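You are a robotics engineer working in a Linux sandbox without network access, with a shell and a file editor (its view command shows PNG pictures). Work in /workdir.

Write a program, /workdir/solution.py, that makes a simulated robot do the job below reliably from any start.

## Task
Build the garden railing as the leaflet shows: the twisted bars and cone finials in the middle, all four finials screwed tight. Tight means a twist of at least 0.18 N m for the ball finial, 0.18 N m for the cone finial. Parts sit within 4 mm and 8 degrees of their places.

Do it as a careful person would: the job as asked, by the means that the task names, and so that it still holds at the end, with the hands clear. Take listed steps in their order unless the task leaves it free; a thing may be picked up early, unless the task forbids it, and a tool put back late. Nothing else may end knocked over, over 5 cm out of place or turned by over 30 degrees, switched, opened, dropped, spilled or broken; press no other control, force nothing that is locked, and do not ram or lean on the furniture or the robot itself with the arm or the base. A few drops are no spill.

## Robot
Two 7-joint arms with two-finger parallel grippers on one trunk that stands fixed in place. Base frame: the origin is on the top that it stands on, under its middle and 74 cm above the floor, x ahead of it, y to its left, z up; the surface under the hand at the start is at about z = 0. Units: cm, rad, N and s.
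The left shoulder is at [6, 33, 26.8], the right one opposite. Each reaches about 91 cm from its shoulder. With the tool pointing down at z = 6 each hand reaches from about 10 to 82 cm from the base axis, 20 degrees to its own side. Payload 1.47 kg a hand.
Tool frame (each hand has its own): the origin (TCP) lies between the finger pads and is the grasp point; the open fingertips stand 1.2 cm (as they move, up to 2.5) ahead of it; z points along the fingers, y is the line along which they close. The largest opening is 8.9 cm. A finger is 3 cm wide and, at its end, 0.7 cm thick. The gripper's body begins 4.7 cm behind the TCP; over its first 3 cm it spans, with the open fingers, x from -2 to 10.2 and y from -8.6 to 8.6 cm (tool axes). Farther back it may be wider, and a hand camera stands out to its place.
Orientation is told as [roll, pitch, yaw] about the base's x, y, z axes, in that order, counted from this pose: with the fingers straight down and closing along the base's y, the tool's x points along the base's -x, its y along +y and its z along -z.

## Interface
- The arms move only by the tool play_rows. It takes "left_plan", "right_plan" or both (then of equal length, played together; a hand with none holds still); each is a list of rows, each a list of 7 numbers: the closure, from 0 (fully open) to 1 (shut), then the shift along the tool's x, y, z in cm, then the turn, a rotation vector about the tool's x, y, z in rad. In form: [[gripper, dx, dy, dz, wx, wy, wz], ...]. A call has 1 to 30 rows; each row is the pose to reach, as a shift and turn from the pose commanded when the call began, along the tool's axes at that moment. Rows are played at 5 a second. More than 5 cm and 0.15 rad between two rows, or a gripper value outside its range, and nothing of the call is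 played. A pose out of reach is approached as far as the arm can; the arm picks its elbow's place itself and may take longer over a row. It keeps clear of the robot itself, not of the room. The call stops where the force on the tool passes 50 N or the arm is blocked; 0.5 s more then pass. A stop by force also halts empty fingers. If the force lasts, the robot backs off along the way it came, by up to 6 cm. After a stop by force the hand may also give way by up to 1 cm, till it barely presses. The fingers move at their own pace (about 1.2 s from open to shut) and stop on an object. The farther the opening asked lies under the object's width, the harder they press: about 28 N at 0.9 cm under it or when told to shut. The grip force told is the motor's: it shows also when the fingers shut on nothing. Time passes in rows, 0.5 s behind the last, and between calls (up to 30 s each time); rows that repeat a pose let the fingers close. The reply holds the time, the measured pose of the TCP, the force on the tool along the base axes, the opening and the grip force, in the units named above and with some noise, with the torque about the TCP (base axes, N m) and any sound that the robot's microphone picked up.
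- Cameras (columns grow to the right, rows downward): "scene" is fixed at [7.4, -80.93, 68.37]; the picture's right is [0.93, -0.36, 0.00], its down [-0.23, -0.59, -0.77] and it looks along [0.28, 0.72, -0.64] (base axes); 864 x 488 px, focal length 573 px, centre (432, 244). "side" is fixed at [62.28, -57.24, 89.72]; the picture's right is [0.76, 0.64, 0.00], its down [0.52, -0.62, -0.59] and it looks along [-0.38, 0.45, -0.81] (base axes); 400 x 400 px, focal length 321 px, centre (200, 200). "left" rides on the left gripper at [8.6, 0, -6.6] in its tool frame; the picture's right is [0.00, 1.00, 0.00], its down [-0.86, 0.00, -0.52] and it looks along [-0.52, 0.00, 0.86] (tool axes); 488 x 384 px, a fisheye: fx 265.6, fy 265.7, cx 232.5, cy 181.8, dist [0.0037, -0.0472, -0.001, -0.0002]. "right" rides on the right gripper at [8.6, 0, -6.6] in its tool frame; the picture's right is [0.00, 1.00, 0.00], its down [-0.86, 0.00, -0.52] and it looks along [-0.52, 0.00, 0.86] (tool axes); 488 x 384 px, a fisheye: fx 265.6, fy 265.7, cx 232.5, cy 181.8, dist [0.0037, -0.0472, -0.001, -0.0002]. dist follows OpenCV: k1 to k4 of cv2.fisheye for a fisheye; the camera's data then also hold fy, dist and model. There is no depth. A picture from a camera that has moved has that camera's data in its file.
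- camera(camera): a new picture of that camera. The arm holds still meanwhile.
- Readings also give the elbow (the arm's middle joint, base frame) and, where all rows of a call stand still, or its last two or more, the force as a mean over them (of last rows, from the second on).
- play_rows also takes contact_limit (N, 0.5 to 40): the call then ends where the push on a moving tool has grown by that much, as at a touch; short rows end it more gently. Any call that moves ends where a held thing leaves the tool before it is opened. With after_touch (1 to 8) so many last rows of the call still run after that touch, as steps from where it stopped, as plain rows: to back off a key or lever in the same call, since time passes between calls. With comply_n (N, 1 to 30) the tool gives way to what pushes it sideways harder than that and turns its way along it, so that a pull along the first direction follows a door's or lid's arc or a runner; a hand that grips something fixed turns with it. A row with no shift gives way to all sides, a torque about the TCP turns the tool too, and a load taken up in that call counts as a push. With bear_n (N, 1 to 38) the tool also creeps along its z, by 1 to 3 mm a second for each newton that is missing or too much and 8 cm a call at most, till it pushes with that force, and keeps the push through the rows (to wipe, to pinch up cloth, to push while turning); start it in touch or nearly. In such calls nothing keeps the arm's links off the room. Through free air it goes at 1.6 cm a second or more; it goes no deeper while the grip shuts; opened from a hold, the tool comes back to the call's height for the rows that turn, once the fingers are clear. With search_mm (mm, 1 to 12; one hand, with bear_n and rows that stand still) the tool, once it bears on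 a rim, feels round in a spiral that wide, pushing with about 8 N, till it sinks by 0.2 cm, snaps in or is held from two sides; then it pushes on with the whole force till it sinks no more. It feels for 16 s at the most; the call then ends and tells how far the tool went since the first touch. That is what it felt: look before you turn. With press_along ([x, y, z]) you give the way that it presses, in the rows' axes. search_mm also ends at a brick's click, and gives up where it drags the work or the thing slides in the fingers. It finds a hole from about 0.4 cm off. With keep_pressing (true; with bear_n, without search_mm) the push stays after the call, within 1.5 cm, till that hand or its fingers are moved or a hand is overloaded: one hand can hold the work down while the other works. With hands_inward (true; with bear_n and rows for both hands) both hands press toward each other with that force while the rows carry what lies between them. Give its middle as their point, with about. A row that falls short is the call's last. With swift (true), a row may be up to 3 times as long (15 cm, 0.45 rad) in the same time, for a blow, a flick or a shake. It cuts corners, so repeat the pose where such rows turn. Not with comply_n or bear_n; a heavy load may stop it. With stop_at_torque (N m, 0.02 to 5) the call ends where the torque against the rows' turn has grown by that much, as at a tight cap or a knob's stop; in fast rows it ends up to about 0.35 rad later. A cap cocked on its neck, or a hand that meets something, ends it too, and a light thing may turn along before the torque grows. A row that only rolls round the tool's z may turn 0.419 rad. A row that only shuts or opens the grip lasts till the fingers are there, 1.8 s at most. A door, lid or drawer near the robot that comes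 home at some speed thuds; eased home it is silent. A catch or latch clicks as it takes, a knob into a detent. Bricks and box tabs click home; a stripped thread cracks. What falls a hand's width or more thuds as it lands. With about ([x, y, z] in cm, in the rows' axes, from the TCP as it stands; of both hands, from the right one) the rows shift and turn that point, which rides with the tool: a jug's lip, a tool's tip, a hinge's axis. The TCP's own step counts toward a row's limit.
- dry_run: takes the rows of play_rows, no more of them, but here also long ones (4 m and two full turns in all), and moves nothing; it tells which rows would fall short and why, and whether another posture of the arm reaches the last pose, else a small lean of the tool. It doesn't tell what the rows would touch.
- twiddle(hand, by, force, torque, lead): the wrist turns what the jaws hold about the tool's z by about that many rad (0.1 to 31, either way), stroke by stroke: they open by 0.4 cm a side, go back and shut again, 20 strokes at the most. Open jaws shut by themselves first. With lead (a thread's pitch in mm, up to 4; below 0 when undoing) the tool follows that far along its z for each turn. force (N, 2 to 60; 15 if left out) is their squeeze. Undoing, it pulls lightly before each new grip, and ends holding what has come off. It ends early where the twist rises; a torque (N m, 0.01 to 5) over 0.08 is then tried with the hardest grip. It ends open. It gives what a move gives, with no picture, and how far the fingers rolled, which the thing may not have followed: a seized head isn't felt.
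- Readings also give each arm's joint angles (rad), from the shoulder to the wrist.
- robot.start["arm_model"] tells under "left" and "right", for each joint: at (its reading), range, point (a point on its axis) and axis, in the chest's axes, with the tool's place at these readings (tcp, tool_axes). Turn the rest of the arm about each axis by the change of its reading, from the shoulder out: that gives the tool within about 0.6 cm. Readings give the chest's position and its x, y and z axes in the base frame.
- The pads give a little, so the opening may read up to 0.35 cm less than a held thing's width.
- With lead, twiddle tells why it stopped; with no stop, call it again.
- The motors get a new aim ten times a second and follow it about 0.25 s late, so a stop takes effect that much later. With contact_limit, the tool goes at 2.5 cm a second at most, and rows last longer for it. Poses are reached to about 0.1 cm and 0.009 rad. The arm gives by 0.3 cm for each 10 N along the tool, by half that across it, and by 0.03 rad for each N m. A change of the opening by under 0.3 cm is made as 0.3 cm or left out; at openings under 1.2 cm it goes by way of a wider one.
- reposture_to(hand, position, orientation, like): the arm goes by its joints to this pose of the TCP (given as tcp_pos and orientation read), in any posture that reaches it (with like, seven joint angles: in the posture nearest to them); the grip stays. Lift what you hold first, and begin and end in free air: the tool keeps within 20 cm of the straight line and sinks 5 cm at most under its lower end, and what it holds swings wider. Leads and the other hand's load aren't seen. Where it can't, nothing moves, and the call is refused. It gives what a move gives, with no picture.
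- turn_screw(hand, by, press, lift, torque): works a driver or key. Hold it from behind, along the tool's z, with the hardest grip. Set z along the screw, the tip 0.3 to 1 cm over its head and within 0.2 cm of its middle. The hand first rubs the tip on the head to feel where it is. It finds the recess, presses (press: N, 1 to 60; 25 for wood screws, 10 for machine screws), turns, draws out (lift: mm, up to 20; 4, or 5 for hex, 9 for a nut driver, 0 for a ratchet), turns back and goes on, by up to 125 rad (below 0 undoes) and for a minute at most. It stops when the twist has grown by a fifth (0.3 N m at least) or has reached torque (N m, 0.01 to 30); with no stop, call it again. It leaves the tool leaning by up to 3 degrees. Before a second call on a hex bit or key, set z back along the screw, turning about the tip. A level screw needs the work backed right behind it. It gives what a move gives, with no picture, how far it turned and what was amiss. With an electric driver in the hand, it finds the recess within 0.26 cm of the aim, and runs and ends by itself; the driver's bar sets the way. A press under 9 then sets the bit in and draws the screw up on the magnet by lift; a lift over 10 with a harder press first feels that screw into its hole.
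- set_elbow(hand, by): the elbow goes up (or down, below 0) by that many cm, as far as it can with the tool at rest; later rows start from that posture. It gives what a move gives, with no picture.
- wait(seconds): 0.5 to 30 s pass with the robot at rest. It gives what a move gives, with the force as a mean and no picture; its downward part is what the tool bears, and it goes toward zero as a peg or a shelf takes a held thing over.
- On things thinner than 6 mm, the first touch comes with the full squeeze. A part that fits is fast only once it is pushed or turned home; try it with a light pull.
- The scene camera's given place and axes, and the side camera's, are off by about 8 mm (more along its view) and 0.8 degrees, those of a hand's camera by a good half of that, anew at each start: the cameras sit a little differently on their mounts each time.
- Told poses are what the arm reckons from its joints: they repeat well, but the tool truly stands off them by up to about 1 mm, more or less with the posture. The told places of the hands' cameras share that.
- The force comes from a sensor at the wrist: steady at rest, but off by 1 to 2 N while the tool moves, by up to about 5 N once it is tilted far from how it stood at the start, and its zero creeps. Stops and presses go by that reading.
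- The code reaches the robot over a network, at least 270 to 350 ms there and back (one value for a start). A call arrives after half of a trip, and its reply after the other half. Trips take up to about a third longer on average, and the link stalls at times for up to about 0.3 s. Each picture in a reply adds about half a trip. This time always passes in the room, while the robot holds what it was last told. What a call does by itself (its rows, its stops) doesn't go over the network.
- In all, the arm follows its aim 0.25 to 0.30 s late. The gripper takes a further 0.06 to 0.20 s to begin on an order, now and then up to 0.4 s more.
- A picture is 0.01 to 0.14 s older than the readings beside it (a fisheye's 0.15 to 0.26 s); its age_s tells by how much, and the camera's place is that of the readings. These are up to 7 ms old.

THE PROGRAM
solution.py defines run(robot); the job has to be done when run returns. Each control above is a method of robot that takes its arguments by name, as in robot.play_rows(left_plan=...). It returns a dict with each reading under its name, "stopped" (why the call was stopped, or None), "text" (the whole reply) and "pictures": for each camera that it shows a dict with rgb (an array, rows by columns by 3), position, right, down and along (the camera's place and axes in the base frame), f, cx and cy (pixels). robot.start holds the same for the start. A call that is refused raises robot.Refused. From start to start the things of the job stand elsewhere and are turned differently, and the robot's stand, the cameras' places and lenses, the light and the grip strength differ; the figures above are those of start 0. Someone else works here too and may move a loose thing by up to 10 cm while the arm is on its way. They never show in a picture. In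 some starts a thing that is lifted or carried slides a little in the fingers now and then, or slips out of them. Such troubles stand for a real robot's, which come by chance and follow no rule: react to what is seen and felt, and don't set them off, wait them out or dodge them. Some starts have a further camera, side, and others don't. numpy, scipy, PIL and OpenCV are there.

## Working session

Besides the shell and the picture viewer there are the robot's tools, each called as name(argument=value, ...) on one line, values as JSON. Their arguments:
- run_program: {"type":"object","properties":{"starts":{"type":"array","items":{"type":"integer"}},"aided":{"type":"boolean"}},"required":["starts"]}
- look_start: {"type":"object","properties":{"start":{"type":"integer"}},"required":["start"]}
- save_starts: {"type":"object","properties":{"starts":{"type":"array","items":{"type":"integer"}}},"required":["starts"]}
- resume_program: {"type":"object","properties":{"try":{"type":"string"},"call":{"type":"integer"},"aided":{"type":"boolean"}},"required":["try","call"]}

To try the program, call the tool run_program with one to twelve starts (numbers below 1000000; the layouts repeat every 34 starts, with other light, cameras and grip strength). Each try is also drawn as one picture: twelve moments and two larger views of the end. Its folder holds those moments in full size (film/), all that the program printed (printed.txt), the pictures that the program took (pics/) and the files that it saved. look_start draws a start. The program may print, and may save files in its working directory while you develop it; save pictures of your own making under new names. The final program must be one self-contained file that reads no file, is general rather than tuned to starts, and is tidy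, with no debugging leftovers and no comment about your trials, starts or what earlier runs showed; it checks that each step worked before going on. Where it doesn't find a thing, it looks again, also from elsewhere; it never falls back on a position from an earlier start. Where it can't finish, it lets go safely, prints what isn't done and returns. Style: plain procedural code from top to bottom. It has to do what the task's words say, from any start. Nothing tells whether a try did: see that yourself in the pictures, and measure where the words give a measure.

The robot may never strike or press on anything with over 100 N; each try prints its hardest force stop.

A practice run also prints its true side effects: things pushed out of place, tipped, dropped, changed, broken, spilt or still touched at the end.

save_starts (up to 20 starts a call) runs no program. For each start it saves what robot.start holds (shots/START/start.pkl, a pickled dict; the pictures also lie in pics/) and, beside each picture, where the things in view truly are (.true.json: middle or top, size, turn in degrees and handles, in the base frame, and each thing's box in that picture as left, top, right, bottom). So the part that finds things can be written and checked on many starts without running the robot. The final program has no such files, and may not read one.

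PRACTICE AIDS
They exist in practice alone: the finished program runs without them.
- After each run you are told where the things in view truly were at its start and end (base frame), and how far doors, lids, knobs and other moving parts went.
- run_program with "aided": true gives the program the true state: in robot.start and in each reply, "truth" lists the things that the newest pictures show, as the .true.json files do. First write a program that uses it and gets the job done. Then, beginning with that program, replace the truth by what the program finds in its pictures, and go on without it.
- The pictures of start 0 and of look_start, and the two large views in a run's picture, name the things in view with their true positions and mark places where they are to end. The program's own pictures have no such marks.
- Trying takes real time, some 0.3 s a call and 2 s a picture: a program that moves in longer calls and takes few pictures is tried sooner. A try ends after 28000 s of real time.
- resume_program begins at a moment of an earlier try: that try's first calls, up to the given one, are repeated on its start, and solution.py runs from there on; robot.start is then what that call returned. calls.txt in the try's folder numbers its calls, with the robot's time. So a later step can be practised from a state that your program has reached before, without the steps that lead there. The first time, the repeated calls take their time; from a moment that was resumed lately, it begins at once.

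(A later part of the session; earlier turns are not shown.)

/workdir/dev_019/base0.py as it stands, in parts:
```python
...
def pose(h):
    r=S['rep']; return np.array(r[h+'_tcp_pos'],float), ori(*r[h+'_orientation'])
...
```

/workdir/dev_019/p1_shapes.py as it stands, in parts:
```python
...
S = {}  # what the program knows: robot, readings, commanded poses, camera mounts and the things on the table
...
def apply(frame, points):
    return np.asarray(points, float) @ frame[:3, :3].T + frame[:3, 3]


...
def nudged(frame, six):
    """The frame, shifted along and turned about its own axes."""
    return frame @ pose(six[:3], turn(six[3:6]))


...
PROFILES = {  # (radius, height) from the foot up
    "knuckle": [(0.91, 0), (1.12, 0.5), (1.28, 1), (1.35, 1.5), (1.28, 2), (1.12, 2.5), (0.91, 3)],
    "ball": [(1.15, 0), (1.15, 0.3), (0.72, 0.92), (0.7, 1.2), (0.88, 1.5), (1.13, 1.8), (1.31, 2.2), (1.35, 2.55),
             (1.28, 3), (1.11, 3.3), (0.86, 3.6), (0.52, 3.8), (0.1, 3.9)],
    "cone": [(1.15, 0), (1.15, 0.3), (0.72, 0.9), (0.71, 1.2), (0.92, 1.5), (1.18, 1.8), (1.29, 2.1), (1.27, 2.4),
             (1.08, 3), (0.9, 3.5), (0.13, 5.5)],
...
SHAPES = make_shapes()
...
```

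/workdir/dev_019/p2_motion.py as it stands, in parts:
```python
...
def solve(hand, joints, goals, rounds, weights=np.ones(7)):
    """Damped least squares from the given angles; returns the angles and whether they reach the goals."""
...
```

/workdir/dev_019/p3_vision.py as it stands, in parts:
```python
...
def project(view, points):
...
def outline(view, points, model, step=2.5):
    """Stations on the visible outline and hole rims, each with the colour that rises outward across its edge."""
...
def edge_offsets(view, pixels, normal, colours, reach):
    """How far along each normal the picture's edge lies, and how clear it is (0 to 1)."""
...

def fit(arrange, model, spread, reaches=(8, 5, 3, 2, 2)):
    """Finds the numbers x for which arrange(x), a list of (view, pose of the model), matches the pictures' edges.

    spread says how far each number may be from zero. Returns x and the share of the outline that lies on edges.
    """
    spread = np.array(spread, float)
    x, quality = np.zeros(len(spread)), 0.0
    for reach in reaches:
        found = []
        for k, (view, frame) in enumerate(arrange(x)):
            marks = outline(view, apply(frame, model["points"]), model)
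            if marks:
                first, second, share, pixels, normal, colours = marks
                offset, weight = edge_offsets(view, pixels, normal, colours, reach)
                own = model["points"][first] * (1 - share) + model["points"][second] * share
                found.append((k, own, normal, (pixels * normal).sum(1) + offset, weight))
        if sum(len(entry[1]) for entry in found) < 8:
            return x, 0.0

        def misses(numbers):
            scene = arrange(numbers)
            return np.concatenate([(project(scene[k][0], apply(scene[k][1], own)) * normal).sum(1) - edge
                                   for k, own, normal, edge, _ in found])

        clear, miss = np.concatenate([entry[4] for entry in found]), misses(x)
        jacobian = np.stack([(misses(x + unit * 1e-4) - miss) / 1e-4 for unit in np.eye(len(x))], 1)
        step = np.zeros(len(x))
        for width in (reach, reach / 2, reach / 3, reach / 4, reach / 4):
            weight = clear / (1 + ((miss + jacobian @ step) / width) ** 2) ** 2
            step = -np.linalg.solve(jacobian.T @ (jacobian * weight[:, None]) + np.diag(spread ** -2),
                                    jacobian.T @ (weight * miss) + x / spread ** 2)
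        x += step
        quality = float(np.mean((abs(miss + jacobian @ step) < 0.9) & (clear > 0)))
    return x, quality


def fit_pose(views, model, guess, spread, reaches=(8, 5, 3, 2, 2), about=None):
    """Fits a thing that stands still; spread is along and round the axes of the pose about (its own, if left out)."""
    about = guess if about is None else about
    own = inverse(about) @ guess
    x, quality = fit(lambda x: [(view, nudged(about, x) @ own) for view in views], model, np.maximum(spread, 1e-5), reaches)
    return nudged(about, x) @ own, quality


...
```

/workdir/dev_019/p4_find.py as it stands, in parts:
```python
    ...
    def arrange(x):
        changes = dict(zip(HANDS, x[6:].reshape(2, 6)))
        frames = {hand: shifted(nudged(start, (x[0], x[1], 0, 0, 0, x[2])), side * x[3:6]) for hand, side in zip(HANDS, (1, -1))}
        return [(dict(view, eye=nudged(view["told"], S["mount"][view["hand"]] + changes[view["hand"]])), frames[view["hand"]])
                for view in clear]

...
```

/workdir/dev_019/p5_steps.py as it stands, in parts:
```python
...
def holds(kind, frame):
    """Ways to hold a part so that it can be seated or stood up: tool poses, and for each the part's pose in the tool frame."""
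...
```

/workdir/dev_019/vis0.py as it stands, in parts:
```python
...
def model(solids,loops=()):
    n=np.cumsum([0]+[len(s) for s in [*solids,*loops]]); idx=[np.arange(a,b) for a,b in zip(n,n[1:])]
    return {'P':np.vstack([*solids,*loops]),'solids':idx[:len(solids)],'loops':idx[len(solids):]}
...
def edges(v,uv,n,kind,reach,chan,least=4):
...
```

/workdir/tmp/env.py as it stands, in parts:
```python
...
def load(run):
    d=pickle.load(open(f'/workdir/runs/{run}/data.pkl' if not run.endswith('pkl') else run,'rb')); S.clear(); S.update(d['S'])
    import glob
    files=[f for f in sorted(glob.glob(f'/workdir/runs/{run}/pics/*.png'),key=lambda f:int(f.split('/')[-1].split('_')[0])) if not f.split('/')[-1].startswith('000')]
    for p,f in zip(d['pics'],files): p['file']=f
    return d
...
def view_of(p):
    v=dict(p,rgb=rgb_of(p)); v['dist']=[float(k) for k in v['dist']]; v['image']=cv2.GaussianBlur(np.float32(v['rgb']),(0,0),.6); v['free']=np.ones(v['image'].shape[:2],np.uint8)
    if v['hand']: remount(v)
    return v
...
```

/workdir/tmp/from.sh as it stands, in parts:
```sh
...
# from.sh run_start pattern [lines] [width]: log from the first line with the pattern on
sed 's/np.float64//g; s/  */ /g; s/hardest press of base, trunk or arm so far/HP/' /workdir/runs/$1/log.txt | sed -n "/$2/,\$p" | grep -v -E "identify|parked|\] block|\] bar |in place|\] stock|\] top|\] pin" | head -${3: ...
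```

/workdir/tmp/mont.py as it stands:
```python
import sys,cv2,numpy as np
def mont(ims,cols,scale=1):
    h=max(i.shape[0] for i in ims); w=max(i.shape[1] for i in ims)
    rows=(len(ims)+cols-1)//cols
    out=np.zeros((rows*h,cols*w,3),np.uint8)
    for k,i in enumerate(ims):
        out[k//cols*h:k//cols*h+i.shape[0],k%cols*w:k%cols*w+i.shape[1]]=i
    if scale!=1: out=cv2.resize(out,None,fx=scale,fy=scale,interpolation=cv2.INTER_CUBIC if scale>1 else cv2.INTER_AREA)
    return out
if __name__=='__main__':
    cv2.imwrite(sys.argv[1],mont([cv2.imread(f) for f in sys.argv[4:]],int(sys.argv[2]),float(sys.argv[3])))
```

```bash
cd /workdir; python3 - <<'E'
import pickle
d=pickle.load(open('runs/019_start240/data.pkl','rb'))
n=0
for i,l in enumerate(d['log']):
    if l['call']=='twiddle' and l.get('stopped'):
        print(i,l['args']); print(l['text'][-900:]); print('-----'); n+=1
        if n>5: break
E
ls runs/019_start240; cat runs/019_start240/printed.txt | tail -30 | cut -c1-400
```

```text
646 {'hand': 'right', 'by': 6.2, 'force': 15, 'torque': 0.26, 'lead': 0.1}
clock: 1486.9
left_tcp_pos: [42.91, 33.02, 70.56]
left_orientation: [0.897, -0.344, -1.307]
left_contact_force: [-0.5, 0.5, -0.8]
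left_mean force: [-0.3, 0.44, -0.67]
left_wrist_torque: [-0.05, -0.12, -0.05]
left_finger_gap: 2.75
left_finger_force: 0.0
left_joint angles: [-0.031, -0.6, 0.012, 1.602, 0.023, 1.196, 1.986]
left_elbow: [-6.22, 32.5, 53.91]
right_tcp_pos: [28.5, -11.7, 23.51]
right_orientation: [0.002, 0.0, -3.037]
right_contact_force: [-1.4, 0.2, -0.1]
right_mean force: [-1.36, 0.1, -0.12]
right_wrist_torque: [-0.02, -0.21, 0.01]
right_finger_gap: 3.93
right_finger_force: 0.2
right_joint angles: [0.396, -0.592, 0.311, 2.527, 0.182, 1.19, 0.485]
right_elbow: [-5.9, -36.2, 53.9]
chest position: [-0.0, 0.01, 26.79]
chest axes: [[1.0, 0.0, 0.0], [0.0, 1.0, 0.0], [0.0, 0.0, 1.0]]
fingers rolled: 0.698
strokes: 2
stopped: the twist at the wrist rose to the torque asked for
-----
649 {'hand': 'right', 'by': 6.2, 'force': 15, 'torque': 0.26, 'lead': 0.1}
clock: 1503.7
left_tcp_pos: [42.91, 33.02, 70.56]
left_orientation: [0.897, -0.344, -1.307]
left_contact_force: [-0.2, 0.6, -0.6]
left_mean force: [-0.35, 0.42, -0.67]
left_wrist_torque: [-0.06, -0.07, -0.05]
left_finger_gap: 2.75
left_finger_force: 0.0
left_joint angles: [-0.031, -0.6, 0.012, 1.602, 0.023, 1.196, 1.986]
left_elbow: [-6.22, 32.5, 53.91]
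right_tcp_pos: [28.5, -11.74, 23.54]
right_orientation: [0.002, -0.002, 2.838]
right_contact_force: [-1.7, 0.2, 0.3]
right_mean force: [-1.46, 0.19, 0.25]
right_wrist_torque: [-0.01, -0.27, 0.0]
right_finger_gap: 4.05
right_finger_force: 0.0
right_joint angles: [0.307, -0.611, 0.382, 2.525, 0.232, 1.203, 0.843]
right_elbow: [-6.79, -35.01, 53.61]
chest position: [-0.0, 0.01, 26.79]
chest axes: [[1.0, 0.0, 0.0], [0.0, 1.0, 0.0], [0.0, 0.0, 1.0]]
fingers rolled: 0.262
strokes: 2
stopped: the twist at the wrist rose to the torque asked for
-----
776 {'hand': 'left', 'by': 6.2, 'force': 15, 'torque': 0.26, 'lead': 0.1}
clock: 1888.6
left_tcp_pos: [28.21, -3.75, 23.46]
left_orientation: [0.003, -0.005, 3.103]
left_contact_force: [-0.4, 0.5, -0.5]
left_mean force: [-0.31, 0.33, -0.38]
left_wrist_torque: [-0.09, -0.08, 0.03]
left_finger_gap: 3.96
left_finger_force: 0.0
left_joint angles: [0.45, -0.159, 0.545, 2.169, 0.099, 1.112, 0.908]
left_elbow: [4.61, 30.6, 56.41]
right_tcp_pos: [42.75, -32.98, 70.61]
right_orientation: [-0.618, 0.761, 2.344]
right_contact_force: [-2.3, -0.3, -0.2]
right_mean force: [-2.35, -0.35, -0.08]
right_wrist_torque: [0.06, -0.24, 0.1]
right_finger_gap: 4.05
right_finger_force: 0.1
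right_joint angles: [-0.005, -0.6, 0.002, 1.599, 0.007, 1.204, 0.541]
right_elbow: [-6.2, -32.9, 53.92]
chest position: [-0.0, 0.01, 26.79]
chest axes: [[1.0, 0.0, 0.0], [0.0, 1.0, 0.0], [0.0, 0.0, 1.0]]
fingers rolled: 0.89
strokes: 2
stopped: the twist at the wrist rose to the torque asked for
-----
779 {'hand': 'left', 'by': 6.2, 'force': 15, 'torque': 0.26, 'lead': 0.1}
clock: 1903.9
left_tcp_pos: [28.2, -3.76, 23.5]
left_orientation: [-0.004, -0.001, 3.058]
left_contact_force: [-0.2, 0.5, -0.2]
left_mean force: [-0.3, 0.4, -0.26]
left_wrist_torque: [-0.09, -0.05, 0.04]
left_finger_gap: 3.84
left_finger_force: 0.1
left_joint angles: [0.454, -0.155, 0.545, 2.164, 0.089, 1.117, 0.871]
left_elbow: [4.7, 30.59, 56.4]
right_tcp_pos: [42.75, -32.98, 70.61]
right_orientation: [-0.618, 0.761, 2.344]
right_contact_force: [-2.4, -0.5, -0.1]
right_mean force: [-2.35, -0.47, -0.05]
right_wrist_torque: [0.08, -0.23, 0.12]
right_finger_gap: 4.05
right_finger_force: 0.0
right_joint angles: [-0.005, -0.6, 0.002, 1.599, 0.007, 1.204, 0.541]
right_elbow: [-6.2, -32.9, 53.92]
chest position: [-0.0, 0.01, 26.79]
chest axes: [[1.0, 0.0, 0.0], [0.0, 1.0, 0.0], [0.0, 0.0, 1.0]]
fingers rolled: 0.017
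strokes: 2
stopped: the twist at the wrist rose to the torque asked for
-----
909 {'hand': 'right', 'by': 6.2, 'force': 15, 'torque': 0.26, 'lead': 0.1}
clock: 2298.3
left_tcp_pos: [42.93, 32.99, 70.45]
left_orientation: [0.543, 0.812, -2.445]
left_contact_force: [-0.1, 0.1, -0.6]
left_mean force: [-0.19, 0.18, -0.48]
left_wrist_torque: [-0.04, -0.11, 0.01]
left_finger_gap: 5.32
left_finger_force: 0.0
left_joint angles: [0.01, -0.6, -0.003, 1.604, -0.01, 1.199, 0.464]
left_elbow: [-6.19, 33.1, 53.99]
right_tcp_pos: [28.44, -19.67, 24.39]
right_orientation: [-0.002, -0.005, -3.028]
right_contact_force: [-2.1, -0.5, -0.7]
right_mean force: [-2.11, -0.55, -0.6]
right_wrist_torque: [0.11, -0.32, 0.03]
right_finger_gap: 4.0
right_finger_force: 0.1
right_joint angles: [0.344, -0.771, 0.15, 2.625, 0.112, 1.288, 0.307]
right_elbow: [-10.01, -37.9, 51.41]
chest position: [-0.0, 0.01, 26.79]
chest axes: [[1.0, 0.0, 0.0], [0.0, 1.0, 0.0], [0.0, 0.0, 1.0]]
fingers rolled: 0.698
strokes: 2
stopped: the twist at the wrist rose to the torque asked for
-----
912 {'hand': 'right', 'by': 6.2, 'force': 15, 'torque': 0.26, 'lead': 0.1}
clock: 2314.6
left_tcp_pos: [42.93, 32.99, 70.45]
left_orientation: [0.543, 0.812, -2.445]
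left_contact_force: [-0.1, 0.2, -0.3]
left_mean force: [-0.27, 0.22, -0.45]
left_wrist_torque: [-0.04, -0.07, -0.01]
left_finger_gap: 5.32
left_finger_force: 0.1
left_joint angles: [0.01, -0.6, -0.003, 1.604, -0.01, 1.199, 0.464]
left_elbow: [-6.19, 33.1, 53.99]
right_tcp_pos: [28.52, -19.7, 24.33]
right_orientation: [0.002, -0.002, 2.892]
right_contact_force: [-2.4, -0.7, -1.3]
right_mean force: [-2.36, -0.57, -1.14]
right_wrist_torque: [0.12, -0.37, 0.03]
right_finger_gap: 4.0
right_finger_force: 0.0
right_joint angles: [0.248, -0.784, 0.227, 2.625, 0.166, 1.292, 0.613]
right_elbow: [-10.8, -36.0, 51.19]
chest position: [-0.0, 0.01, 26.79]
chest axes: [[1.0, 0.0, 0.0], [0.0, 1.0, 0.0], [0.0, 0.0, 1.0]]
fingers rolled: 0.017
strokes: 2
stopped: the twist at the wrist rose to the torque asked for
-----
calls.txt
data.pkl
film
film.png
log.txt
pics
printed.txt
solution.py
the knuckle is not where it was; looking again
the part has left the fingers; looking again
the cone finial has left the fingers; looking again
The ball finial does not show in its seat; looking for it on the table.
the ball finial is not where it was; looking again
The ball finial does not show in its seat; looking for it on the table.
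Stopped: dev time. Not done: ball finial.
real time 4306 cpu 296 MB 236
```

```bash
cd /workdir; for s in 239 240 245 246 249 241; do echo == $s; sed 's/np.float64//g; s/  */ /g' runs/019_start$s/log.txt | sed -n '/PLAN ball/,$p' | grep -E "held ball|gauge|\] in |TRUE|MOVE|press|PLAN|over" | cut -c1-170 | head -24; done
```

```text
== 239
[1681 p118] PLAN ball -12.0 left 2.6 1.2 stop [24.679 27.881 0. ] 0.0
[1708 p120] TRUE ball finial [24.7, 27.9, 2.0] [0.0, 3.9] -68.0 0
[1722 p120] MOVE [41.86, 49.25, 6.48] [-0.002, -0.298, 1.052] F [-0.9, -1.5, 4.4] gap 0.0 stopped in row 9 (left hand): the held thing left the tool; the commanded pose i
[1756 p128] in place ball 0.73
[1756 p128] TRUE ball finial [42.0, 49.3, 2.0] [0.0, 3.9] -153.0 0
[1769 p130] TRUE ball finial [42.0, 49.3, 2.0] [0.0, 3.9] -153.0 0
[1769 p130] PLAN ball -12.0 left 5.1 0 [41.938 49.378 0. ] 0.0
[1783 p132] TRUE ball finial [42.0, 49.3, 2.0] [0.0, 3.9] -153.0 0
[1802 p134] held ball 0 0 [-0.295 -0.062 0.626 -0.003 -0.052 -0. ] 0.78
[1808 p134] over [-0.004 -0.029]
[1810 p134] MOVE [38.76, -4.89, 24.31] [0.001, 0.049, 1.307] F [-0.5, -0.4, 1.9] gap 2.52
[1810 p134] gauge 0.37 [-0.5 -0.4 1.9]
[1819 p136] held ball 0 0 [-0.057 0.005 0.404 -0.004 -0.013 -0. ] 0.88
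[1819 p136] held ball 0 -0.0 [ 0.339 0.11 0. -0.006 0. 0. ] 0.44
[1825 p136] TRUE ball finial [39.3, -5.2, 23.0] [20.6, 25.5] -141.0 19
[1825 p136] in 0.73 [39.29, -5.44, 25.04] [0.009, 0.056, 1.317] F [-1.2, -0.4, 1.1] gap 2.52
[1834 p138] held ball 0 0 [-0.251 -0.107 0.493 0.002 -0.007 0. ] 0.56
[1844 p138] MOVE [38.71, -5.03, 24.47] [0.007, 0.056, 1.309] F [-0.8, -0.2, 1.3] gap 2.52
[1844 p138] gauge 0.66 [-0.8 -0.2 1.3]
[1854 p140] held ball 0 0 [-0.029 -0.011 0.666 -0.003 0.05 -0. ] 0.52
[1854 p140] held ball 0 0.0 [ 0.325 -0.041 0. 0. -0. 0. ] 0.19
[1860 p140] over [-0.025 0.049]
[1860 p140] TRUE ball finial [39.3, -5.0, 22.8] [20.4, 25.3] -142.0 19
[1862 p140] MOVE [39.22, -5.07, 24.52] [0.014, 0.061, 1.311] F [-1.5, -0.1, -0.4] gap 2.52
== 240
[1909 p153] PLAN ball -12.0 left 2.6 2.4 stop [15.253 25.381 0. ] 0.0
[1944 p155] TRUE ball finial [15.2, 25.4, 2.0] [0.0, 3.9] -56.0 0
[1962 p155] MOVE [26.52, 21.26, 4.32] [0.002, -0.564, -2.623] F [-0.4, 0.1, 0.0] gap 2.64
[1966 p155] PLAN ball -12.0 right 4.3 0 [26. 21. 0.] 0.0
[1985 p157] TRUE ball finial [26.0, 21.0, 2.0] [0.0, 3.9] 4.0 0
[2008 p159] held ball 0 0 [-0.326 0.034 0.304 0.002 -0.055 -0. ] 0.88
[2008 p159] held ball 0 -0.0 [ 0.021 0.025 0. 0.003 0. -0. ] 0.67
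[2014 p159] over [ 0.068 -0.04 ]
[2017 p159] MOVE [28.61, -19.03, 24.65] [0.0, -0.002, -3.135] F [-2.0, -0.9, 0.2] gap 2.69
[2017 p159] gauge 0.0 [-2. -0.9 0.2]
[2028 p161] held ball 0 0 [-0.281 0.002 0.254 -0. -0.046 0. ] 0.81
[2028 p161] held ball 0 -0.0 [-0. -0.01 0. 0.006 0.001 -0. ] 0.65
[2035 p161] TRUE ball finial [28.6, -19.6, 22.7] [20.7, 24.6] -60.0 1
[2035 p161] in 0.44 [28.6, -19.68, 25.09] [-0.012, 0.0, -3.135] F [-1.9, 0.1, -1.7] gap 2.64
[2046 p163] held ball 0 0 [-0.365 0.014 0.286 -0.003 -0.05 -0. ] 0.88
[2046 p163] held ball 0 -0.0 [-0.042 -0.005 0. 0. 0.001 -0. ] 0.69
[2052 p163] over [-0.004 -0.01 ]
[2054 p163] MOVE [28.59, -19.11, 24.67] [-0.005, 0.0, -3.126] F [-2.1, -0.9, 0.2] gap 2.64
[2054 p163] gauge 0.02 [-2.1 -0.9 0.2]
[2065 p165] held ball 0 0 [-0.329 -0.006 0.328 -0.002 -0.045 -0. ] 0.89
[2065 p165] held ball 0 -0.0 [ 0.033 -0.036 0. 0.001 0.001 -0. ] 0.6
[2071 p165] TRUE ball finial [28.7, -19.6, 22.7] [20.7, 24.7] -61.0 1
[2071 p165] in 0.48 [28.68, -19.65, 25.15] [-0.012, -0.007, -3.135] F [-1.9, 0.1, -1.8] gap 2.64
[2082 p167] held ball 0 0 [-0.327 0.061 0.28 -0.001 -0.023 -0. ] 0.86
== 245
[1743 p134] PLAN ball -12.0 right 4.9 0 [24.127 9.098 0. ] 0.0
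[1755 p136] TRUE ball finial [24.2, 9.1, 2.0] [0.0, 3.9] -80.0 0
[1778 p138] held ball 0 0 [-0.163 -0.007 0.226 -0.004 -0.06 -0. ] 0.87
[1778 p138] held ball 0 -0.0 [ 0.128 -0.001 0. 0. 0. 0. ] 0.69
[1783 p138] over [-0.034 0.015]
[1785 p138] MOVE [22.11, -38.36, 24.62] [-0.001, 0.002, 3.079] F [-0.5, 0.0, 1.0] gap 2.65
[1785 p138] gauge 0.04 [-0.5 0. 1. ]
[1796 p140] held ball 0 0 [-0.341 0.017 0.317 -0.005 -0.039 -0. ] 0.88
[1796 p140] held ball 0 -0.0 [ 0.049 -0.037 0. 0.002 0. -0. ] 0.55
[1801 p140] over [-0.036 -0.041]
[1801 p140] TRUE ball finial [22.1, -38.9, 22.5] [20.4, 24.5] 97.0 2
[1803 p140] MOVE [22.14, -38.93, 24.63] [-0.003, -0.003, 3.079] F [-0.5, 0.1, 1.1] gap 2.6
[1803 p140] in 0.01 [22.14, -38.93, 24.63] [-0.003, -0.003, 3.079] F [-0.5, 0.1, 1.1] gap 2.6
[1812 p140] MOVE [22.04, -38.94, 24.41] [0.002, 0.0, 3.079] F [-0.8, 1.0, 1.2] gap 2.6 the right tool went since the first touch: [-0.13, 0.02, -0.22] stopped in row 3 (r
[1812 p140] press 19.99 [22.04, -38.94, 24.41] [0.002, 0.0, 3.079] F [-0.8, 1.0, 1.2] gap 2.6 the right tool went since the first touch: [-0.13, 0.02, -0.22] stopped in r
[2032 p141] TRUE ball finial [21.9, -38.9, 21.3] [19.3, 23.2] 66.0 0
[2032 p141] PLAN ball 12.0 right 4.7 0 [14.676 9.194 0. ] 0.0
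[2045 p143] TRUE ball finial [14.8, 9.2, 2.0] [0.0, 3.9] -57.0 0
[2066 p145] held ball 0 0 [-0.337 -0.029 0.285 0.002 -0.074 -0. ] 0.86
[2066 p145] held ball 0 -0.0 [ 0.026 -0.019 0. -0.002 0.007 0. ] 0.7
[2071 p145] over [ 0.035 -0.033]
[2073 p145] MOVE [23.39, -15.62, 24.81] [0.004, -0.007, 3.079] F [-0.5, -0.3, 0.9] gap 2.55
[2073 p145] gauge 0.23 [-0.5 -0.3 0.9]
[2083 p147] held ball 0 0 [-0.224 0.018 0.448 -0.001 0.004 0. ] 0.53
== 246
[1703 p119] PLAN ball -12.0 right 2.6 1.2 stop [18.637 21.781 0. ] 0.0
[1729 p121] TRUE ball finial [18.7, 21.7, 2.0] [0.0, 3.9] -76.0 0
[1747 p121] MOVE [22.18, 12.37, 4.46] [-0.002, -0.3, -2.093] F [-0.9, 1.4, 0.9] gap 2.64
[1752 p121] PLAN ball -12.0 right 4.1 0 [22. 12. 0.] 0.0
[1767 p123] TRUE ball finial [22.0, 12.0, 2.0] [0.0, 3.9] 14.0 0
[1790 p125] held ball 0 0 [-0.233 -0.024 0.195 -0.007 -0.056 0. ] 0.88
[1790 p125] held ball 0 -0.0 [ 0.008 -0.03 -0. -0.006 -0. 0. ] 0.75
[1796 p125] over [ 0.007 -0.066]
[1797 p125] MOVE [13.06, -1.75, 24.74] [0.004, 0.002, -1.503] F [-0.5, 0.7, 1.0] gap 2.57
[1797 p125] gauge 0.16 [-0.5 0.7 1. ]
[1807 p127] held ball 0 0 [-0.082 -0.01 0.387 -0.001 0.05 -0. ] 0.53
[1807 p127] held ball 0 0.0 [ 0.428 -0.003 0. -0.001 0. 0. ] 0.38
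[1813 p127] over [-0.013 0.032]
[1813 p127] TRUE ball finial [12.5, -1.7, 22.9] [20.4, 25.3] 167.0 25
[1815 p127] MOVE [12.57, -1.33, 24.93] [0.009, -0.006, -1.511] F [0.3, 0.8, 0.3] gap 2.52
[1815 p127] in 0.19 [12.57, -1.33, 24.93] [0.009, -0.006, -1.511] F [0.3, 0.8, 0.3] gap 2.52
[1833 p127] press 19.55 [12.42, -1.24, 24.09] [-0.004, 0.002, -1.45] F [-0.5, 1.6, 4.9] gap 2.52 the right tool went since the first touch: [-0.14, 0.03, -0.6]
[1865 p128] TRUE ball finial [7.9, -15.1, 1.2] [-0.7, 3.2] -23.0 87
[1869 p129] TRUE ball finial [7.9, -15.1, 1.2] [-0.7, 3.2] -23.0 87
[1901 p137] in place ball 0.62
[1901 p137] TRUE ball finial [7.9, -15.1, 1.2] [-0.7, 3.2] -23.0 87
[1916 p139] TRUE ball finial [7.9, -15.1, 1.2] [-0.7, 3.2] -23.0 87
[1916 p139] PLAN ball -12.0 left 2.1 1.0 stop rough [13.235 24.964 0. ] 0.0
[1961 p141] TRUE ball finial [13.3, 24.9, 2.0] [0.0, 3.9] -92.0 0
== 249
[2179 p184] PLAN ball -12.0 right 5.1 0 [16.621 5.031 0. ] 0.0
[2190 p186] TRUE ball finial [16.6, 5.0, 2.0] [0.0, 3.9] -81.0 0
[2214 p188] held ball 0 0 [-0.434 -0.026 0.252 0.001 -0.057 0. ] 0.91
[2214 p188] held ball 0 -0.0 [-0.124 -0.027 0. 0.002 0. 0. ] 0.7
[2220 p188] over [ 0.007 -0.037]
[2223 p188] MOVE [38.86, -18.14, 24.61] [0.001, 0.002, -1.78] F [0.2, 1.0, -0.5] gap 2.65
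[2223 p188] gauge 0.02 [ 0.2 1. -0.5]
[2233 p190] held ball 0 0 [-0.395 0.007 0.314 -0.003 0.01 0. ] 0.86
[2233 p190] held ball 0 0.0 [0.012 0.002 0. 0. 0. 0. ] 0.46
[2240 p190] over [-0.006 -0.077]
[2240 p190] TRUE ball finial [39.5, -18.0, 22.5] [20.4, 24.6] 28.0 5
[2242 p190] MOVE [39.46, -18.21, 24.66] [-0.009, -0.005, -1.771] F [0.2, 0.6, 0.0] gap 2.65
[2242 p190] in 0.05 [39.46, -18.21, 24.66] [-0.009, -0.005, -1.771] F [0.2, 0.6, 0.0] gap 2.65
[2252 p190] MOVE [39.56, -18.24, 24.42] [-0.01, -0.005, -1.78] F [-0.8, -0.1, 1.1] gap 2.65 the right tool went since the first touch: [0.08, -0.03, -0.27] stopped in row
[2252 p190] press 20.01 [39.56, -18.24, 24.42] [-0.01, -0.005, -1.78] F [-0.8, -0.1, 1.1] gap 2.65 the right tool went since the first touch: [0.08, -0.03, -0.27] stopped
[2467 p191] TRUE ball finial [39.5, -18.2, 21.3] [19.3, 23.2] 1.0 0
[2486 p192] TRUE ball finial [39.5, -18.2, 21.3] [19.3, 23.2] 1.0 0
[2504 p193] TRUE ball finial [39.5, -18.2, 21.3] [19.3, 23.2] 1.0 0
== 241
```

```bash
cd /workdir; python3 - <<'E'
import glob,re
for f in sorted(glob.glob('runs/01[6-9]_*/log.txt')):
    kind=None; out=[]
    for l in open(f):
        m=re.search(r'PLAN (\w+) ([-\d.]+)',l)
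        if m: kind=m.group(1); out.append('|'+kind[:2]) if kind in('straight','scrolled') else None
        if kind in('straight','scrolled'):
            m=re.search(r'\] (in|press|down|gauge) ([-\d.]+)',l)
            if m: out.append(m.group(1)[0]+m.group(2))
            m=re.search(r'\] over \[(.*)\]',l)
            if m: out.append('o('+','.join('%.2f'%float(v) for v in m.group(1).split())+')')
    print(f[5:17],' '.join(out))
E
```

```text
016_start170 |st o(0.02,-0.05) i-0.77 d0.01 |sc |sc |sc i1.17 |sc |sc
016_start175 |st o(0.00,0.01) i-0.77 d0.12
016_start176 |st o(-0.01,0.03) i-0.82 d0.03 |sc |sc |sc |sc |sc |sc
016_start180 |st o(0.07,-0.00) i-0.80 d0.17
016_start187 
016_start192 |st o(-0.03,-0.05) i-0.80 d0.04 |sc o(0.02,0.03) i-0.76 d0.11
016_start195 
016_start201 |st o(-0.00,-0.01) i-0.88 d0.10 |sc o(0.01,0.03) i-0.77 d0.37 p18.83 d0.34
017_start204 
017_start205 |st o(-0.00,0.02) i-0.78 d0.04
017_start206 
017_start207 
017_start208 |st o(-0.02,-0.03) i-0.82 d-0.02
017_start209 
017_start210 
017_start211 |st |st o(0.07,0.04) i-0.81 d0.03
017_start212 
017_start215 
018_start216 
018_start217 |st |st |st |st o(-0.05,-0.01) i-0.79 d0.15 |sc |sc |sc |sc
018_start218 |st o(-0.03,-0.01) i-0.74 d0.06 |sc |sc |sc |sc
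018_start219 
018_start220 |st |st |st |st |st o(0.02,0.01) i-0.80 d0.11
018_start221 |st o(0.01,0.05) i-0.76 d0.01 |sc |sc |sc |sc |sc |sc |sc o(-0.04,0.06) i-0.84 d0.19
018_start222 
018_start223 |st |st |st |st |st |st |st o(-0.02,0.02) i-0.80 d0.10
018_start224 |st o(0.04,0.01) i-0.79 d0.13 |sc |sc |sc |sc |sc
018_start225 
019_start104 |st
019_start104 |st
019_start239 |st o(0.05,-0.00) i-0.83 d0.07 |sc o(0.03,-0.00) i-0.75 d0.04
019_start240 |st o(-0.03,0.02) i-0.84 d0.07 |sc o(-0.04,-0.02) i0.32 o(-0.07,-0.07) g0.32 o(0.02,-0.01) i-0.80 d-0.06
019_start241 |st o(-0.03,-0.05) i0.13 p18.20 d3.45 p17.74 d3.02 p17.71 d3.00 |st |st o(-0.02,0.08) i-0.77 d0.03 |sc |sc |sc |sc |sc |sc |sc |sc |sc |sc |sc |sc |sc
019_start242 
019_start245 |st o(-0.05,0.03) i-0.71 d0.13 |sc o(0.00,-0.00) i-0.83 d0.07
019_start246 |st o(0.01,-0.02) i-0.82 d0.08 |sc o(0.04,-0.01) i-0.80 d0.08
019_start247 |st o(0.02,0.00) i-0.76 d-0.02 |sc o(-0.02,-0.01) i-0.77 d0.13
019_start249 |st o(0.01,0.09) i-0.72 d0.07 |sc |sc |sc |sc |sc |sc o(-0.02,0.01) i0.37 o(-0.02,-0.02) g0.4 o(-0.05,0.02) i-0.86 d-0.05
```

```bash
cd /workdir; python3 - <<'E'
import glob,re
for f in sorted(glob.glob('runs/01[7-9]_*/log.txt')):
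    kind=None; out=[]
    for l in open(f):
        m=re.search(r'PLAN (\w+) ([-\d.]+) (\w+) ([-\d.]+) ([-\d.]+) (stop)?',l)
        if m:
            kind=m.group(1)
            if kind in('knuckle','cone') and not m.group(6): out.append('|'+kind[:1]+m.group(5))
        if kind in('knuckle','cone'):
            m=re.search(r'\] (in|press|gauge) ([-\d.]+)',l)
            if m and not (m.group(1)=='in' and float(m.group(2))<-0.7) and not (m.group(1)=='gauge' and kind=='cone'): out.append(m.group(1)[0]+m.group(2))
    if out: print(f[5:17],' '.join(out))
E
```

```text
018_start217 |k0 |k0 |k0 |k0 |k1.2 |k2.4 |k2.4 |k0 |k0
018_start218 |k0 |k0 |k1.2 |k0 |k0 |k0 |k0 |k0
018_start220 |k0 |k0 |k0 |k0 |k0 |k0 |k0
018_start221 |k0 |k0 |k1.2 |k1.2 |c0 |c0
018_start223 |k0 |k0 |k1.2 |k1.2 |k0 |k0
018_start224 |k0 |k0 |k1.2 |k2.4 |k0 |k0 i-0.35 p19.01 p18.98 p18.96 |k0 |k0 i0.01 p15.34
019_start239 |k0 |k0 |k0 |k1.2 |k1.2 |c0 i-0.24 |c0 i-0.17
019_start240 |k0 |k0 |k0 |k0 |k0 i0.35 g0.34 |k1.2 |c0 i-0.21 |c0 i-0.20
019_start241 |k0 |k0 |k1.2 p15.75 |k2.4 i0.05 p15.58 |k0 |k0 |k0 i-0.16 p15.51 |k0 |k0 |k0 i0.11 p15.59 |k0 |k0 i0.10 p15.57
019_start245 |k0 |k0 |k0 |k0 |k0 |c0 i-0.20 |c0 |c0 i-0.21
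019_start246 |k0 |k0 |k1.2 |k2.4 |c0 i0.02 p19.96 |c0 |c0 i-0.18
019_start247 |k0 |k0 |k1.2 i0.02 p20.22 g0.01 i0.03 p20.22 i0.02 p15.49 |k2.4 i0.03 p20.25 g0.02 i0.01 p20.19 i0.00 p20.19 i0.01 p20.20 i-0.01 p20.18 |k0 |c0 i-0.19 |c0 i-0.14
019_start249 |k0 |k0 |k1.2 |k0 i0.01 p19.09 |k1.2 |k0 |c0 i-0.17 |c0 |c0 i-0.18
```

```bash
cd /workdir; python3 - <<'E'
import re
p='dev/p3_vision.py'; s=open(p).read()
old=s[s.index('def fit(arrange'):s.index('def fit_pose')]
new='''def fit(arrange, model, spread, reaches=(8, 5, 3, 2, 2)):
    """Finds the numbers x for which arrange(x), a list of (view, pose of the model), matches the pictures' edges.

    spread says how far each number may be from zero. The outline may show wider or narrower by the model's swell.
    Returns x and the share of the outline that lies on edges.
    """
    spread = np.r_[spread, model.get("swell", 1e-5)]
    x, quality = np.zeros(len(spread)), 0.0
    for reach in reaches:
        found = []
        for k, (view, frame) in enumerate(arrange(x[:-1])):
            marks = outline(view, apply(frame, model["points"]), model)
            if marks:
                first, second, share, pixels, normal, colours = marks
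                offset, weight = edge_offsets(view, pixels, normal, colours, reach)
                own = model["points"][first] * (1 - share) + model["points"][second] * share
                found.append((k, own, normal, (pixels * normal).sum(1) + offset, first <= model["solids"][-1][-1], weight))
        if sum(len(entry[1]) for entry in found) < 8:
            return x[:-1], 0.0

        def misses(numbers):
            scene = arrange(numbers[:-1])
            return np.concatenate([(project(scene[k][0], apply(scene[k][1], own)) * normal).sum(1) + numbers[-1] * outer - edge
                                   for k, own, normal, edge, outer, _ in found])

        clear, miss = np.concatenate([entry[5] for entry in found]), misses(x)
        jacobian = np.stack([(misses(x + unit * 1e-4) - miss) / 1e-4 for unit in np.eye(len(x))], 1)
        step = np.zeros(len(x))
        for width in (reach, reach / 2, reach / 3, reach / 4, reach / 4):
            weight = clear / (1 + ((miss + jacobian @ step) / width) ** 2) ** 2
            step = -np.linalg.solve(jacobian.T @ (jacobian * weight[:, None]) + np.diag(spread ** -2),
                                    jacobian.T @ (weight * miss) + x / spread ** 2)
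        x += step
        quality = float(np.mean((abs(miss + jacobian @ step) < 0.9) & (clear > 0)))
    return x[:-1], quality


'''
s=s.replace(old,new); open(p,'w').write(s)
E
cat tmp/env.py; cat tmp/f4.py | head -60; cat dev/e9.py dev/e10.py
```

```text
import sys,pickle
sys.path.insert(0,'/workdir/tmp')
src=''.join(open(f'/workdir/dev/{n}').read() for n in open('/workdir/dev/parts.txt').read().split())
exec(src)
from mont import mont
def load(run):
    d=pickle.load(open(f'/workdir/runs/{run}/data.pkl' if not run.endswith('pkl') else run,'rb')); S.clear(); S.update(d['S'])
    import glob
    files=[f for f in sorted(glob.glob(f'/workdir/runs/{run}/pics/*.png'),key=lambda f:int(f.split('/')[-1].split('_')[0])) if not f.split('/')[-1].startswith('000')]
    for p,f in zip(d['pics'],files): p['file']=f
    return d
def rgb_of(p): return p['rgb'] if 'rgb' in p else cv2.imread(p['file'])[:,:,::-1].copy()
def view_of(p):
    v=dict(p,rgb=rgb_of(p)); v['dist']=[float(k) for k in v['dist']]; v['image']=cv2.GaussianBlur(np.float32(v['rgb']),(0,0),.6); v['free']=np.ones(v['image'].shape[:2],np.uint8)
    if v['hand']: remount(v)
    return v
def overlay(v,items,box=None,sc=3,g=.7):
    x0,y0,x1,y1=box or (0,0,v['rgb'].shape[1],v['rgb'].shape[0])
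    im=np.uint8(255*(v['rgb'][y0:y1,x0:x1,::-1]/255.)**g); im=cv2.resize(im,None,fx=sc,fy=sc,interpolation=cv2.INTER_CUBIC)
    for it in items:
        if isinstance(it,np.ndarray): px=project(v,it)
        else:
            m=outline(v,apply(it[1],it[0]['points']),it[0])
            if not m: continue
            px=m[3]
        for p in px:
            q=((p-(x0,y0)+.5)*sc-.5)
            if abs(q).max()<1e4: cv2.circle(im,(int(q[0]*16),int(q[1]*16)),16,(0,255,0),-1,cv2.LINE_AA,4)
    return im
def save(ims,cols): cv2.imwrite('/workdir/tmp/a.png',mont(ims,cols,1))
def truths(d):
    allt={}
    for T in [d['start'].get('truth',[])]+[p['truth'] or [] for p in d['pics']]:
        for t in T: allt[t['name'],tuple(np.round(np.array(t['centre'])/2)) if t['name'] not in ('foot rail','railing leaflet','bar block','rail rest') else 0]=t
    out=[]
    for t in allt.values():
        if not any(u['name']==t['name'] and norm(np.array(u['centre'])-t['centre'])<1 for u in out): out.append(t)
    return out
SURVEY=[136,137,138,139,140,141,142,144,145,153,157,158]
KIND={'foot rail':'foot','plain bar':'plain','twisted bar':'twisted','copper knuckle':'knuckle','straight rail':'straight','scrolled rail':'scrolled','ball finial':'ball','cone finial':'cone','bar block':'block','rail rest':'rest','railing leaflet':'leaflet'}
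HALF={'foot':2.3,'plain':9.5,'twisted':9.5,'knuckle':1.5,'straight':.4,'scrolled':1.6,'ball':1.95,'cone':2.75,'block':2,'rest':.6,'leaflet':13.3}
LOG=[]
def debug(*a): LOG.append(a)
def compare(things,T):
    out=[]
    for t in things:
        grp=[g for g in (RAILS,BARS,('knuckle',),FINIALS) if t['kind'] in g]
        if not grp: continue
        C=[u for u in T if KIND[u['name']] in grp[0]]
        if not C: out.append(t['kind'][:3]+'?'); continue
        mid=apply(t['pose'],(0,0,HALF[t['kind']])); u=min(C,key=lambda u:norm(mid-u['centre']))
        e=mid-u['centre']; tl=np.degrees(lean(t['pose'])); dt=abs(tl-u['tilt'])
        if t['kind'] in('knuckle','straight'): dt=min(dt,abs(180-tl-u['tilt']))
        bad=norm(e)>.6 or dt>15 or KIND[u['name']]!=t['kind']
        out.append((bad,f"{'BAD ' if bad else ''}{t['kind'][:3]}{'/'+u['name'][:3] if KIND[u['name']]!=t['kind'] else ''} e{norm(e[:2]):.1f},{e[2]:.1f} t{tl:.0f}/{u['tilt']}"))
    return out
exec(open('/workdir/tmp/env.py').read())
import glob
for run in sorted(x.split('/')[-2] for x in glob.glob(f'/workdir/runs/{sys.argv[1]}/data.pkl')):
    d=load(run); S.update(failed=[],busy='left',parked=dict.fromkeys(HANDS,True),mount={h:np.zeros(6) for h in HANDS},dice=np.random.default_rng(0))
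    n=next(k for k,p in enumerate(d['pics']) if p['label'].startswith('take')); P=d['pics'][:n]
    get=lambda l:[view_of(p) for p in P if p['label']==l]
    overview=lambda:get('over'); foot_views=lambda:get('cal'); park=lambda h:0; asked=[]; left=[view_of(p) for p in P if p['label'].startswith('study')]
    blocks=[p for p in P if p['label']=='block']
    def view_at(point,*a):
        if DEV['label']=='block': return [view_of(blocks.pop(0))] if blocks else []
        asked.append(DEV['label'])
        if left: return [view_of(left.pop(0))]
        if len(asked)==1: return [view_of(P[0])]
        return []
    LOG.clear(); t0=time.time()
    first_survey()
    T=truths({'start':d['start'],'pics':P}); R=compare(S['things'],T)
    print(run,'|',' ; '.join(r[1] for r in R if r[0] or r[1][:3] in('scr','str')),'| miss',[k for k in COUNTS if missing(k)],'asked',len(asked),'min',min(l[2] for l in LOG if l[0]=='found'),round(time.time()-t0),flush=True)
    if len(sys.argv)>2:
        for l in LOG: print('   ',*l)


# ---- experiment: drop parts on their way and recover
import os
_swing, _take = swing, take
START = int(os.getcwd().split("start")[-1]) if "start" in os.getcwd() else 0
RNG = np.random.default_rng(START)
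DROPS = [{"twisted": 2, "plain": 2, "straight": 1, "knuckle": 1, "scrolled": 2}, {"straight": 2, "knuckle": 4, "scrolled": 2}, {"scrolled": 1, "cone": 2, "ball": 3}][START % 3]
def swing(hand, joints):
    u = DEV.get("drop")
    if u is None or not S["hold"] or S["hold"]["hand"] != hand:
        return _swing(hand, joints)
    DEV["drop"] = None
    start = joints_now(hand)
    if u > 0:
        _swing(hand, start + (joints - start) * u)
    ahead = chain(hand, (start + (joints - start) * min(u + 0.1, 1.05))[None])[2][0]
    way = ahead[:3, 3] - S["aim"][hand][:3, 3]
    way = way / max(norm(way), 1e-6) * (2.5 if 0 < u < 0.85 else 0.01)
    rows = rows_for(hand, [shifted(S["aim"][hand], way * k) for k in (1, 2, 3)])
    for k, row in enumerate(rows):
        if k: row[0] = 1 - (S["hold"]["width"] + 1.0) / OPEN
    debug("DROP", S["hold"]["kind"], round(u, 2), tool_now(hand)[:3, 3])
    keep(S["robot"].play_rows(**{f"{hand}_plan": rows})); S["aim"][hand] = tool_now(hand)
    pause(1); set_gap(hand, 0)
    return False
def take(thing, plan):
    DEV["drop"] = None
    if time.time() - DEV["t0"] > 3400: raise Stuck("dev time")
    hold = _take(thing, plan)
    if hold and DROPS.get(thing["kind"]) and "places" not in plan and DEV.get("dropped") != len(built()):
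        DROPS[thing["kind"]] -= 1; DEV["drop"] = float(np.clip(RNG.uniform(-0.15, 1.1), 0, 1))
        if DROPS[thing["kind"]] < COUNTS[thing["kind"]] - sum(t["kind"] == thing["kind"] for t in built()): DEV["dropped"] = len(built())
    return hold
SEAT_Z.update(cone=19.8, ball=19.8)
def screw(hand, kind, axis):
    keep(S["robot"].twiddle(hand=hand, by=6.2, force=15, torque=TWIST, lead=0.1))
    S["aim"][hand], S["closure"][hand], S["hold"] = tool_now(hand), 1 - gap_now(hand) / OPEN, None
    return True
_find_missing = find_missing
def find_missing(views):
    _find_missing(views)
    for thing in S["things"]:
        if thing.get("fresh") and len(built()) + DEV.get("n", 0): tr(thing["kind"], thing["pose"][:3, 3])


# ---- experiment: lay bars along the foot
import os
_put, _take = put, take
START = int(os.getcwd().split("start")[-1]) if "start" in os.getcwd() else 0
LAID = set()
def put(hold, x):
    if START < 1000 or x in LAID or x not in (-4, 12):
        return _put(hold, x)
    LAID.add(x)
    options = []
    for spin, side, (at, way) in product(spins(4), (1, -1), ((-9, 1), (9, -1), (11, -1), (-11, 1))):
        tool = foot() @ pose((at, side * (2.55 + 0.2 * (START % 2)), 1.2), turn((0, 0.25 * way, 0)) @ turn((0, 0, spin))) @ inverse(hold["held"])
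        if abs(tool[:3, 1] @ foot()[:3, 0]) < 0.3:
            options.append({"path": [raised(tool, 9), tool], "cost": abs(at) / 3})
    option = carry(hold, options)
    slide(hold["hand"], option["path"][-1], step=1, contact_limit=5)
    debug("DROP", hold["kind"])
    set_gap(hold["hand"], 3); pause(2); slide(hold["hand"], raised(S["aim"][hold["hand"]], 9)); set_gap(hold["hand"], 0)
    check_hold()
def take(thing, plan):
    if time.time() - DEV["t0"] > 4200 or START >= 1000 and thing["kind"] not in BARS: raise Stuck("dev time")
    return _take(thing, plan)
_find_missing = find_missing
def find_missing(views, earlier=()):
    things = _find_missing(views, earlier)
    for thing in things:
        if len(built()) + DEV.get("n", 0): tr(thing["kind"], thing["pose"][:3, 3])
    return things
```

```bash
cd /workdir; cat > tmp/sw.py <<'E'
exec(open('/workdir/tmp/env.py').read())
import glob
rows={}
for run in sorted(x.split('/')[-2] for x in glob.glob('/workdir/runs/019_start2*/data.pkl')):
    d=load(run); P=d['pics']
    k=0
    while k<len(P)-1:
        p=P[k]
        if p['label'].startswith('put') and p['label'][4:] in PROFILES and P[k-1]['label'].startswith('take') and P[k+1]['label']==p['label']:
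            kind=p['label'][4:]; S['mount'][p['hand']]=p['mount']
            views=[view_of(p),view_of(P[k+1])]
            w=max(holds(kind,np.eye(4))[:5],key=lambda w:(p['tool']@w['helds'][0])[2,2]); held=w['helds'][0]
            tilt=round(float(np.arcsin(held[0,2])),1)
            about,back=held@pose((0,0,w['height'])),pose((0,0,-w['height']))
            out=[]
            for sw,spread in ((1e-5,(.3,.3,.3,.01,.05,1e-4)),(1e-5,(.3,.3,1e-4,.01,.003,1e-4)),(1.0,(.3,.3,1e-4,.01,.003,1e-4)),(1.0,(.02,.1,.3,.01,.003,1e-4))):
                x,q=fit(lambda x:[(v,v['tool']@nudged(about,x)@back) for v in views],dict(SHAPES[kind],swell=sw),spread)
                out+=[x[0],x[2],q]
            rows.setdefault((kind,tilt),[]).append(out)
        k+=1
np.set_printoptions(precision=2,suppress=True,linewidth=200)
for key,r in sorted(rows.items()):
    r=np.array(r); print(key,len(r)); print(r if len(r)<9 else np.vstack([np.median(r,0),r.std(0),r.min(0),r.max(0)]))
E
python3 tmp/sw.py
```

```text
('ball', 0.0) 16
[[-0.33  0.24  0.87  0.01  0.    0.69  0.01 -0.    0.75 -0.    0.01  0.76]
 [ 0.1   0.11  0.06  0.1   0.    0.1   0.12  0.    0.07  0.    0.12  0.05]
 [-0.44  0.14  0.7  -0.13 -0.    0.45 -0.18 -0.    0.5  -0.   -0.14  0.67]
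 [-0.11  0.63  0.92  0.24  0.    0.78  0.38  0.    0.79  0.    0.38  0.82]]
('cone', 0.0) 12
[[-0.09  0.12  0.81  0.04  0.    0.68  0.06  0.    0.81  0.    0.05  0.81]
 [ 0.07  0.05  0.05  0.05  0.    0.1   0.06  0.    0.05  0.    0.05  0.05]
 [-0.21  0.08  0.73 -0.07  0.    0.55 -0.03 -0.    0.67 -0.   -0.03  0.69]
 [-0.    0.24  0.92  0.14  0.    0.89  0.18  0.    0.88  0.    0.16  0.89]]
('knuckle', -0.6) 3
[[ 0.34 -0.05  0.68  0.25  0.    0.24 -0.16 -0.    0.35  0.   -0.06  0.52]
 [ 0.17 -0.14  0.58 -0.12  0.    0.26 -0.13  0.    0.28  0.   -0.13  0.49]
 [-0.05  0.01  0.59 -0.02 -0.    0.58 -0.06 -0.    0.57 -0.   -0.01  0.57]]
('knuckle', -0.3) 6
[[-0.02  0.02  0.85  0.02  0.    0.77  0.03  0.    0.72 -0.    0.02  0.73]
 [ 0.08 -0.02  0.63  0.05 -0.    0.6   0.05 -0.    0.61  0.    0.02  0.63]
 [ 0.18 -0.05  0.6   0.1  -0.    0.63  0.09 -0.    0.62  0.    0.03  0.64]
 [ 0.08 -0.05  0.53 -0.01 -0.    0.4  -0.02 -0.    0.37  0.   -0.02  0.37]
 [-0.14  0.1   0.6   0.22 -0.    0.48  0.21 -0.    0.52 -0.    0.07  0.6 ]
 [ 0.15 -0.07  0.61  0.05  0.    0.63  0.06 -0.    0.59  0.    0.01  0.61]]
('knuckle', 0.0) 25
[[ 0.03 -0.04  0.82  0.03 -0.    0.78  0.04  0.    0.8  -0.    0.01  0.81]
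 [ 0.1   0.12  0.06  0.14  0.    0.12  0.13  0.    0.11  0.    0.11  0.11]
 [-0.15 -0.31  0.67 -0.42 -0.    0.53 -0.38 -0.    0.47 -0.01 -0.35  0.48]
 [ 0.29  0.2   0.91  0.24  0.    0.9   0.24  0.    0.9   0.    0.17  0.91]]
('knuckle', 0.3) 1
[[ 0.12 -0.1   0.83  0.03 -0.    0.71  0.03 -0.    0.74  0.    0.04  0.72]]
```

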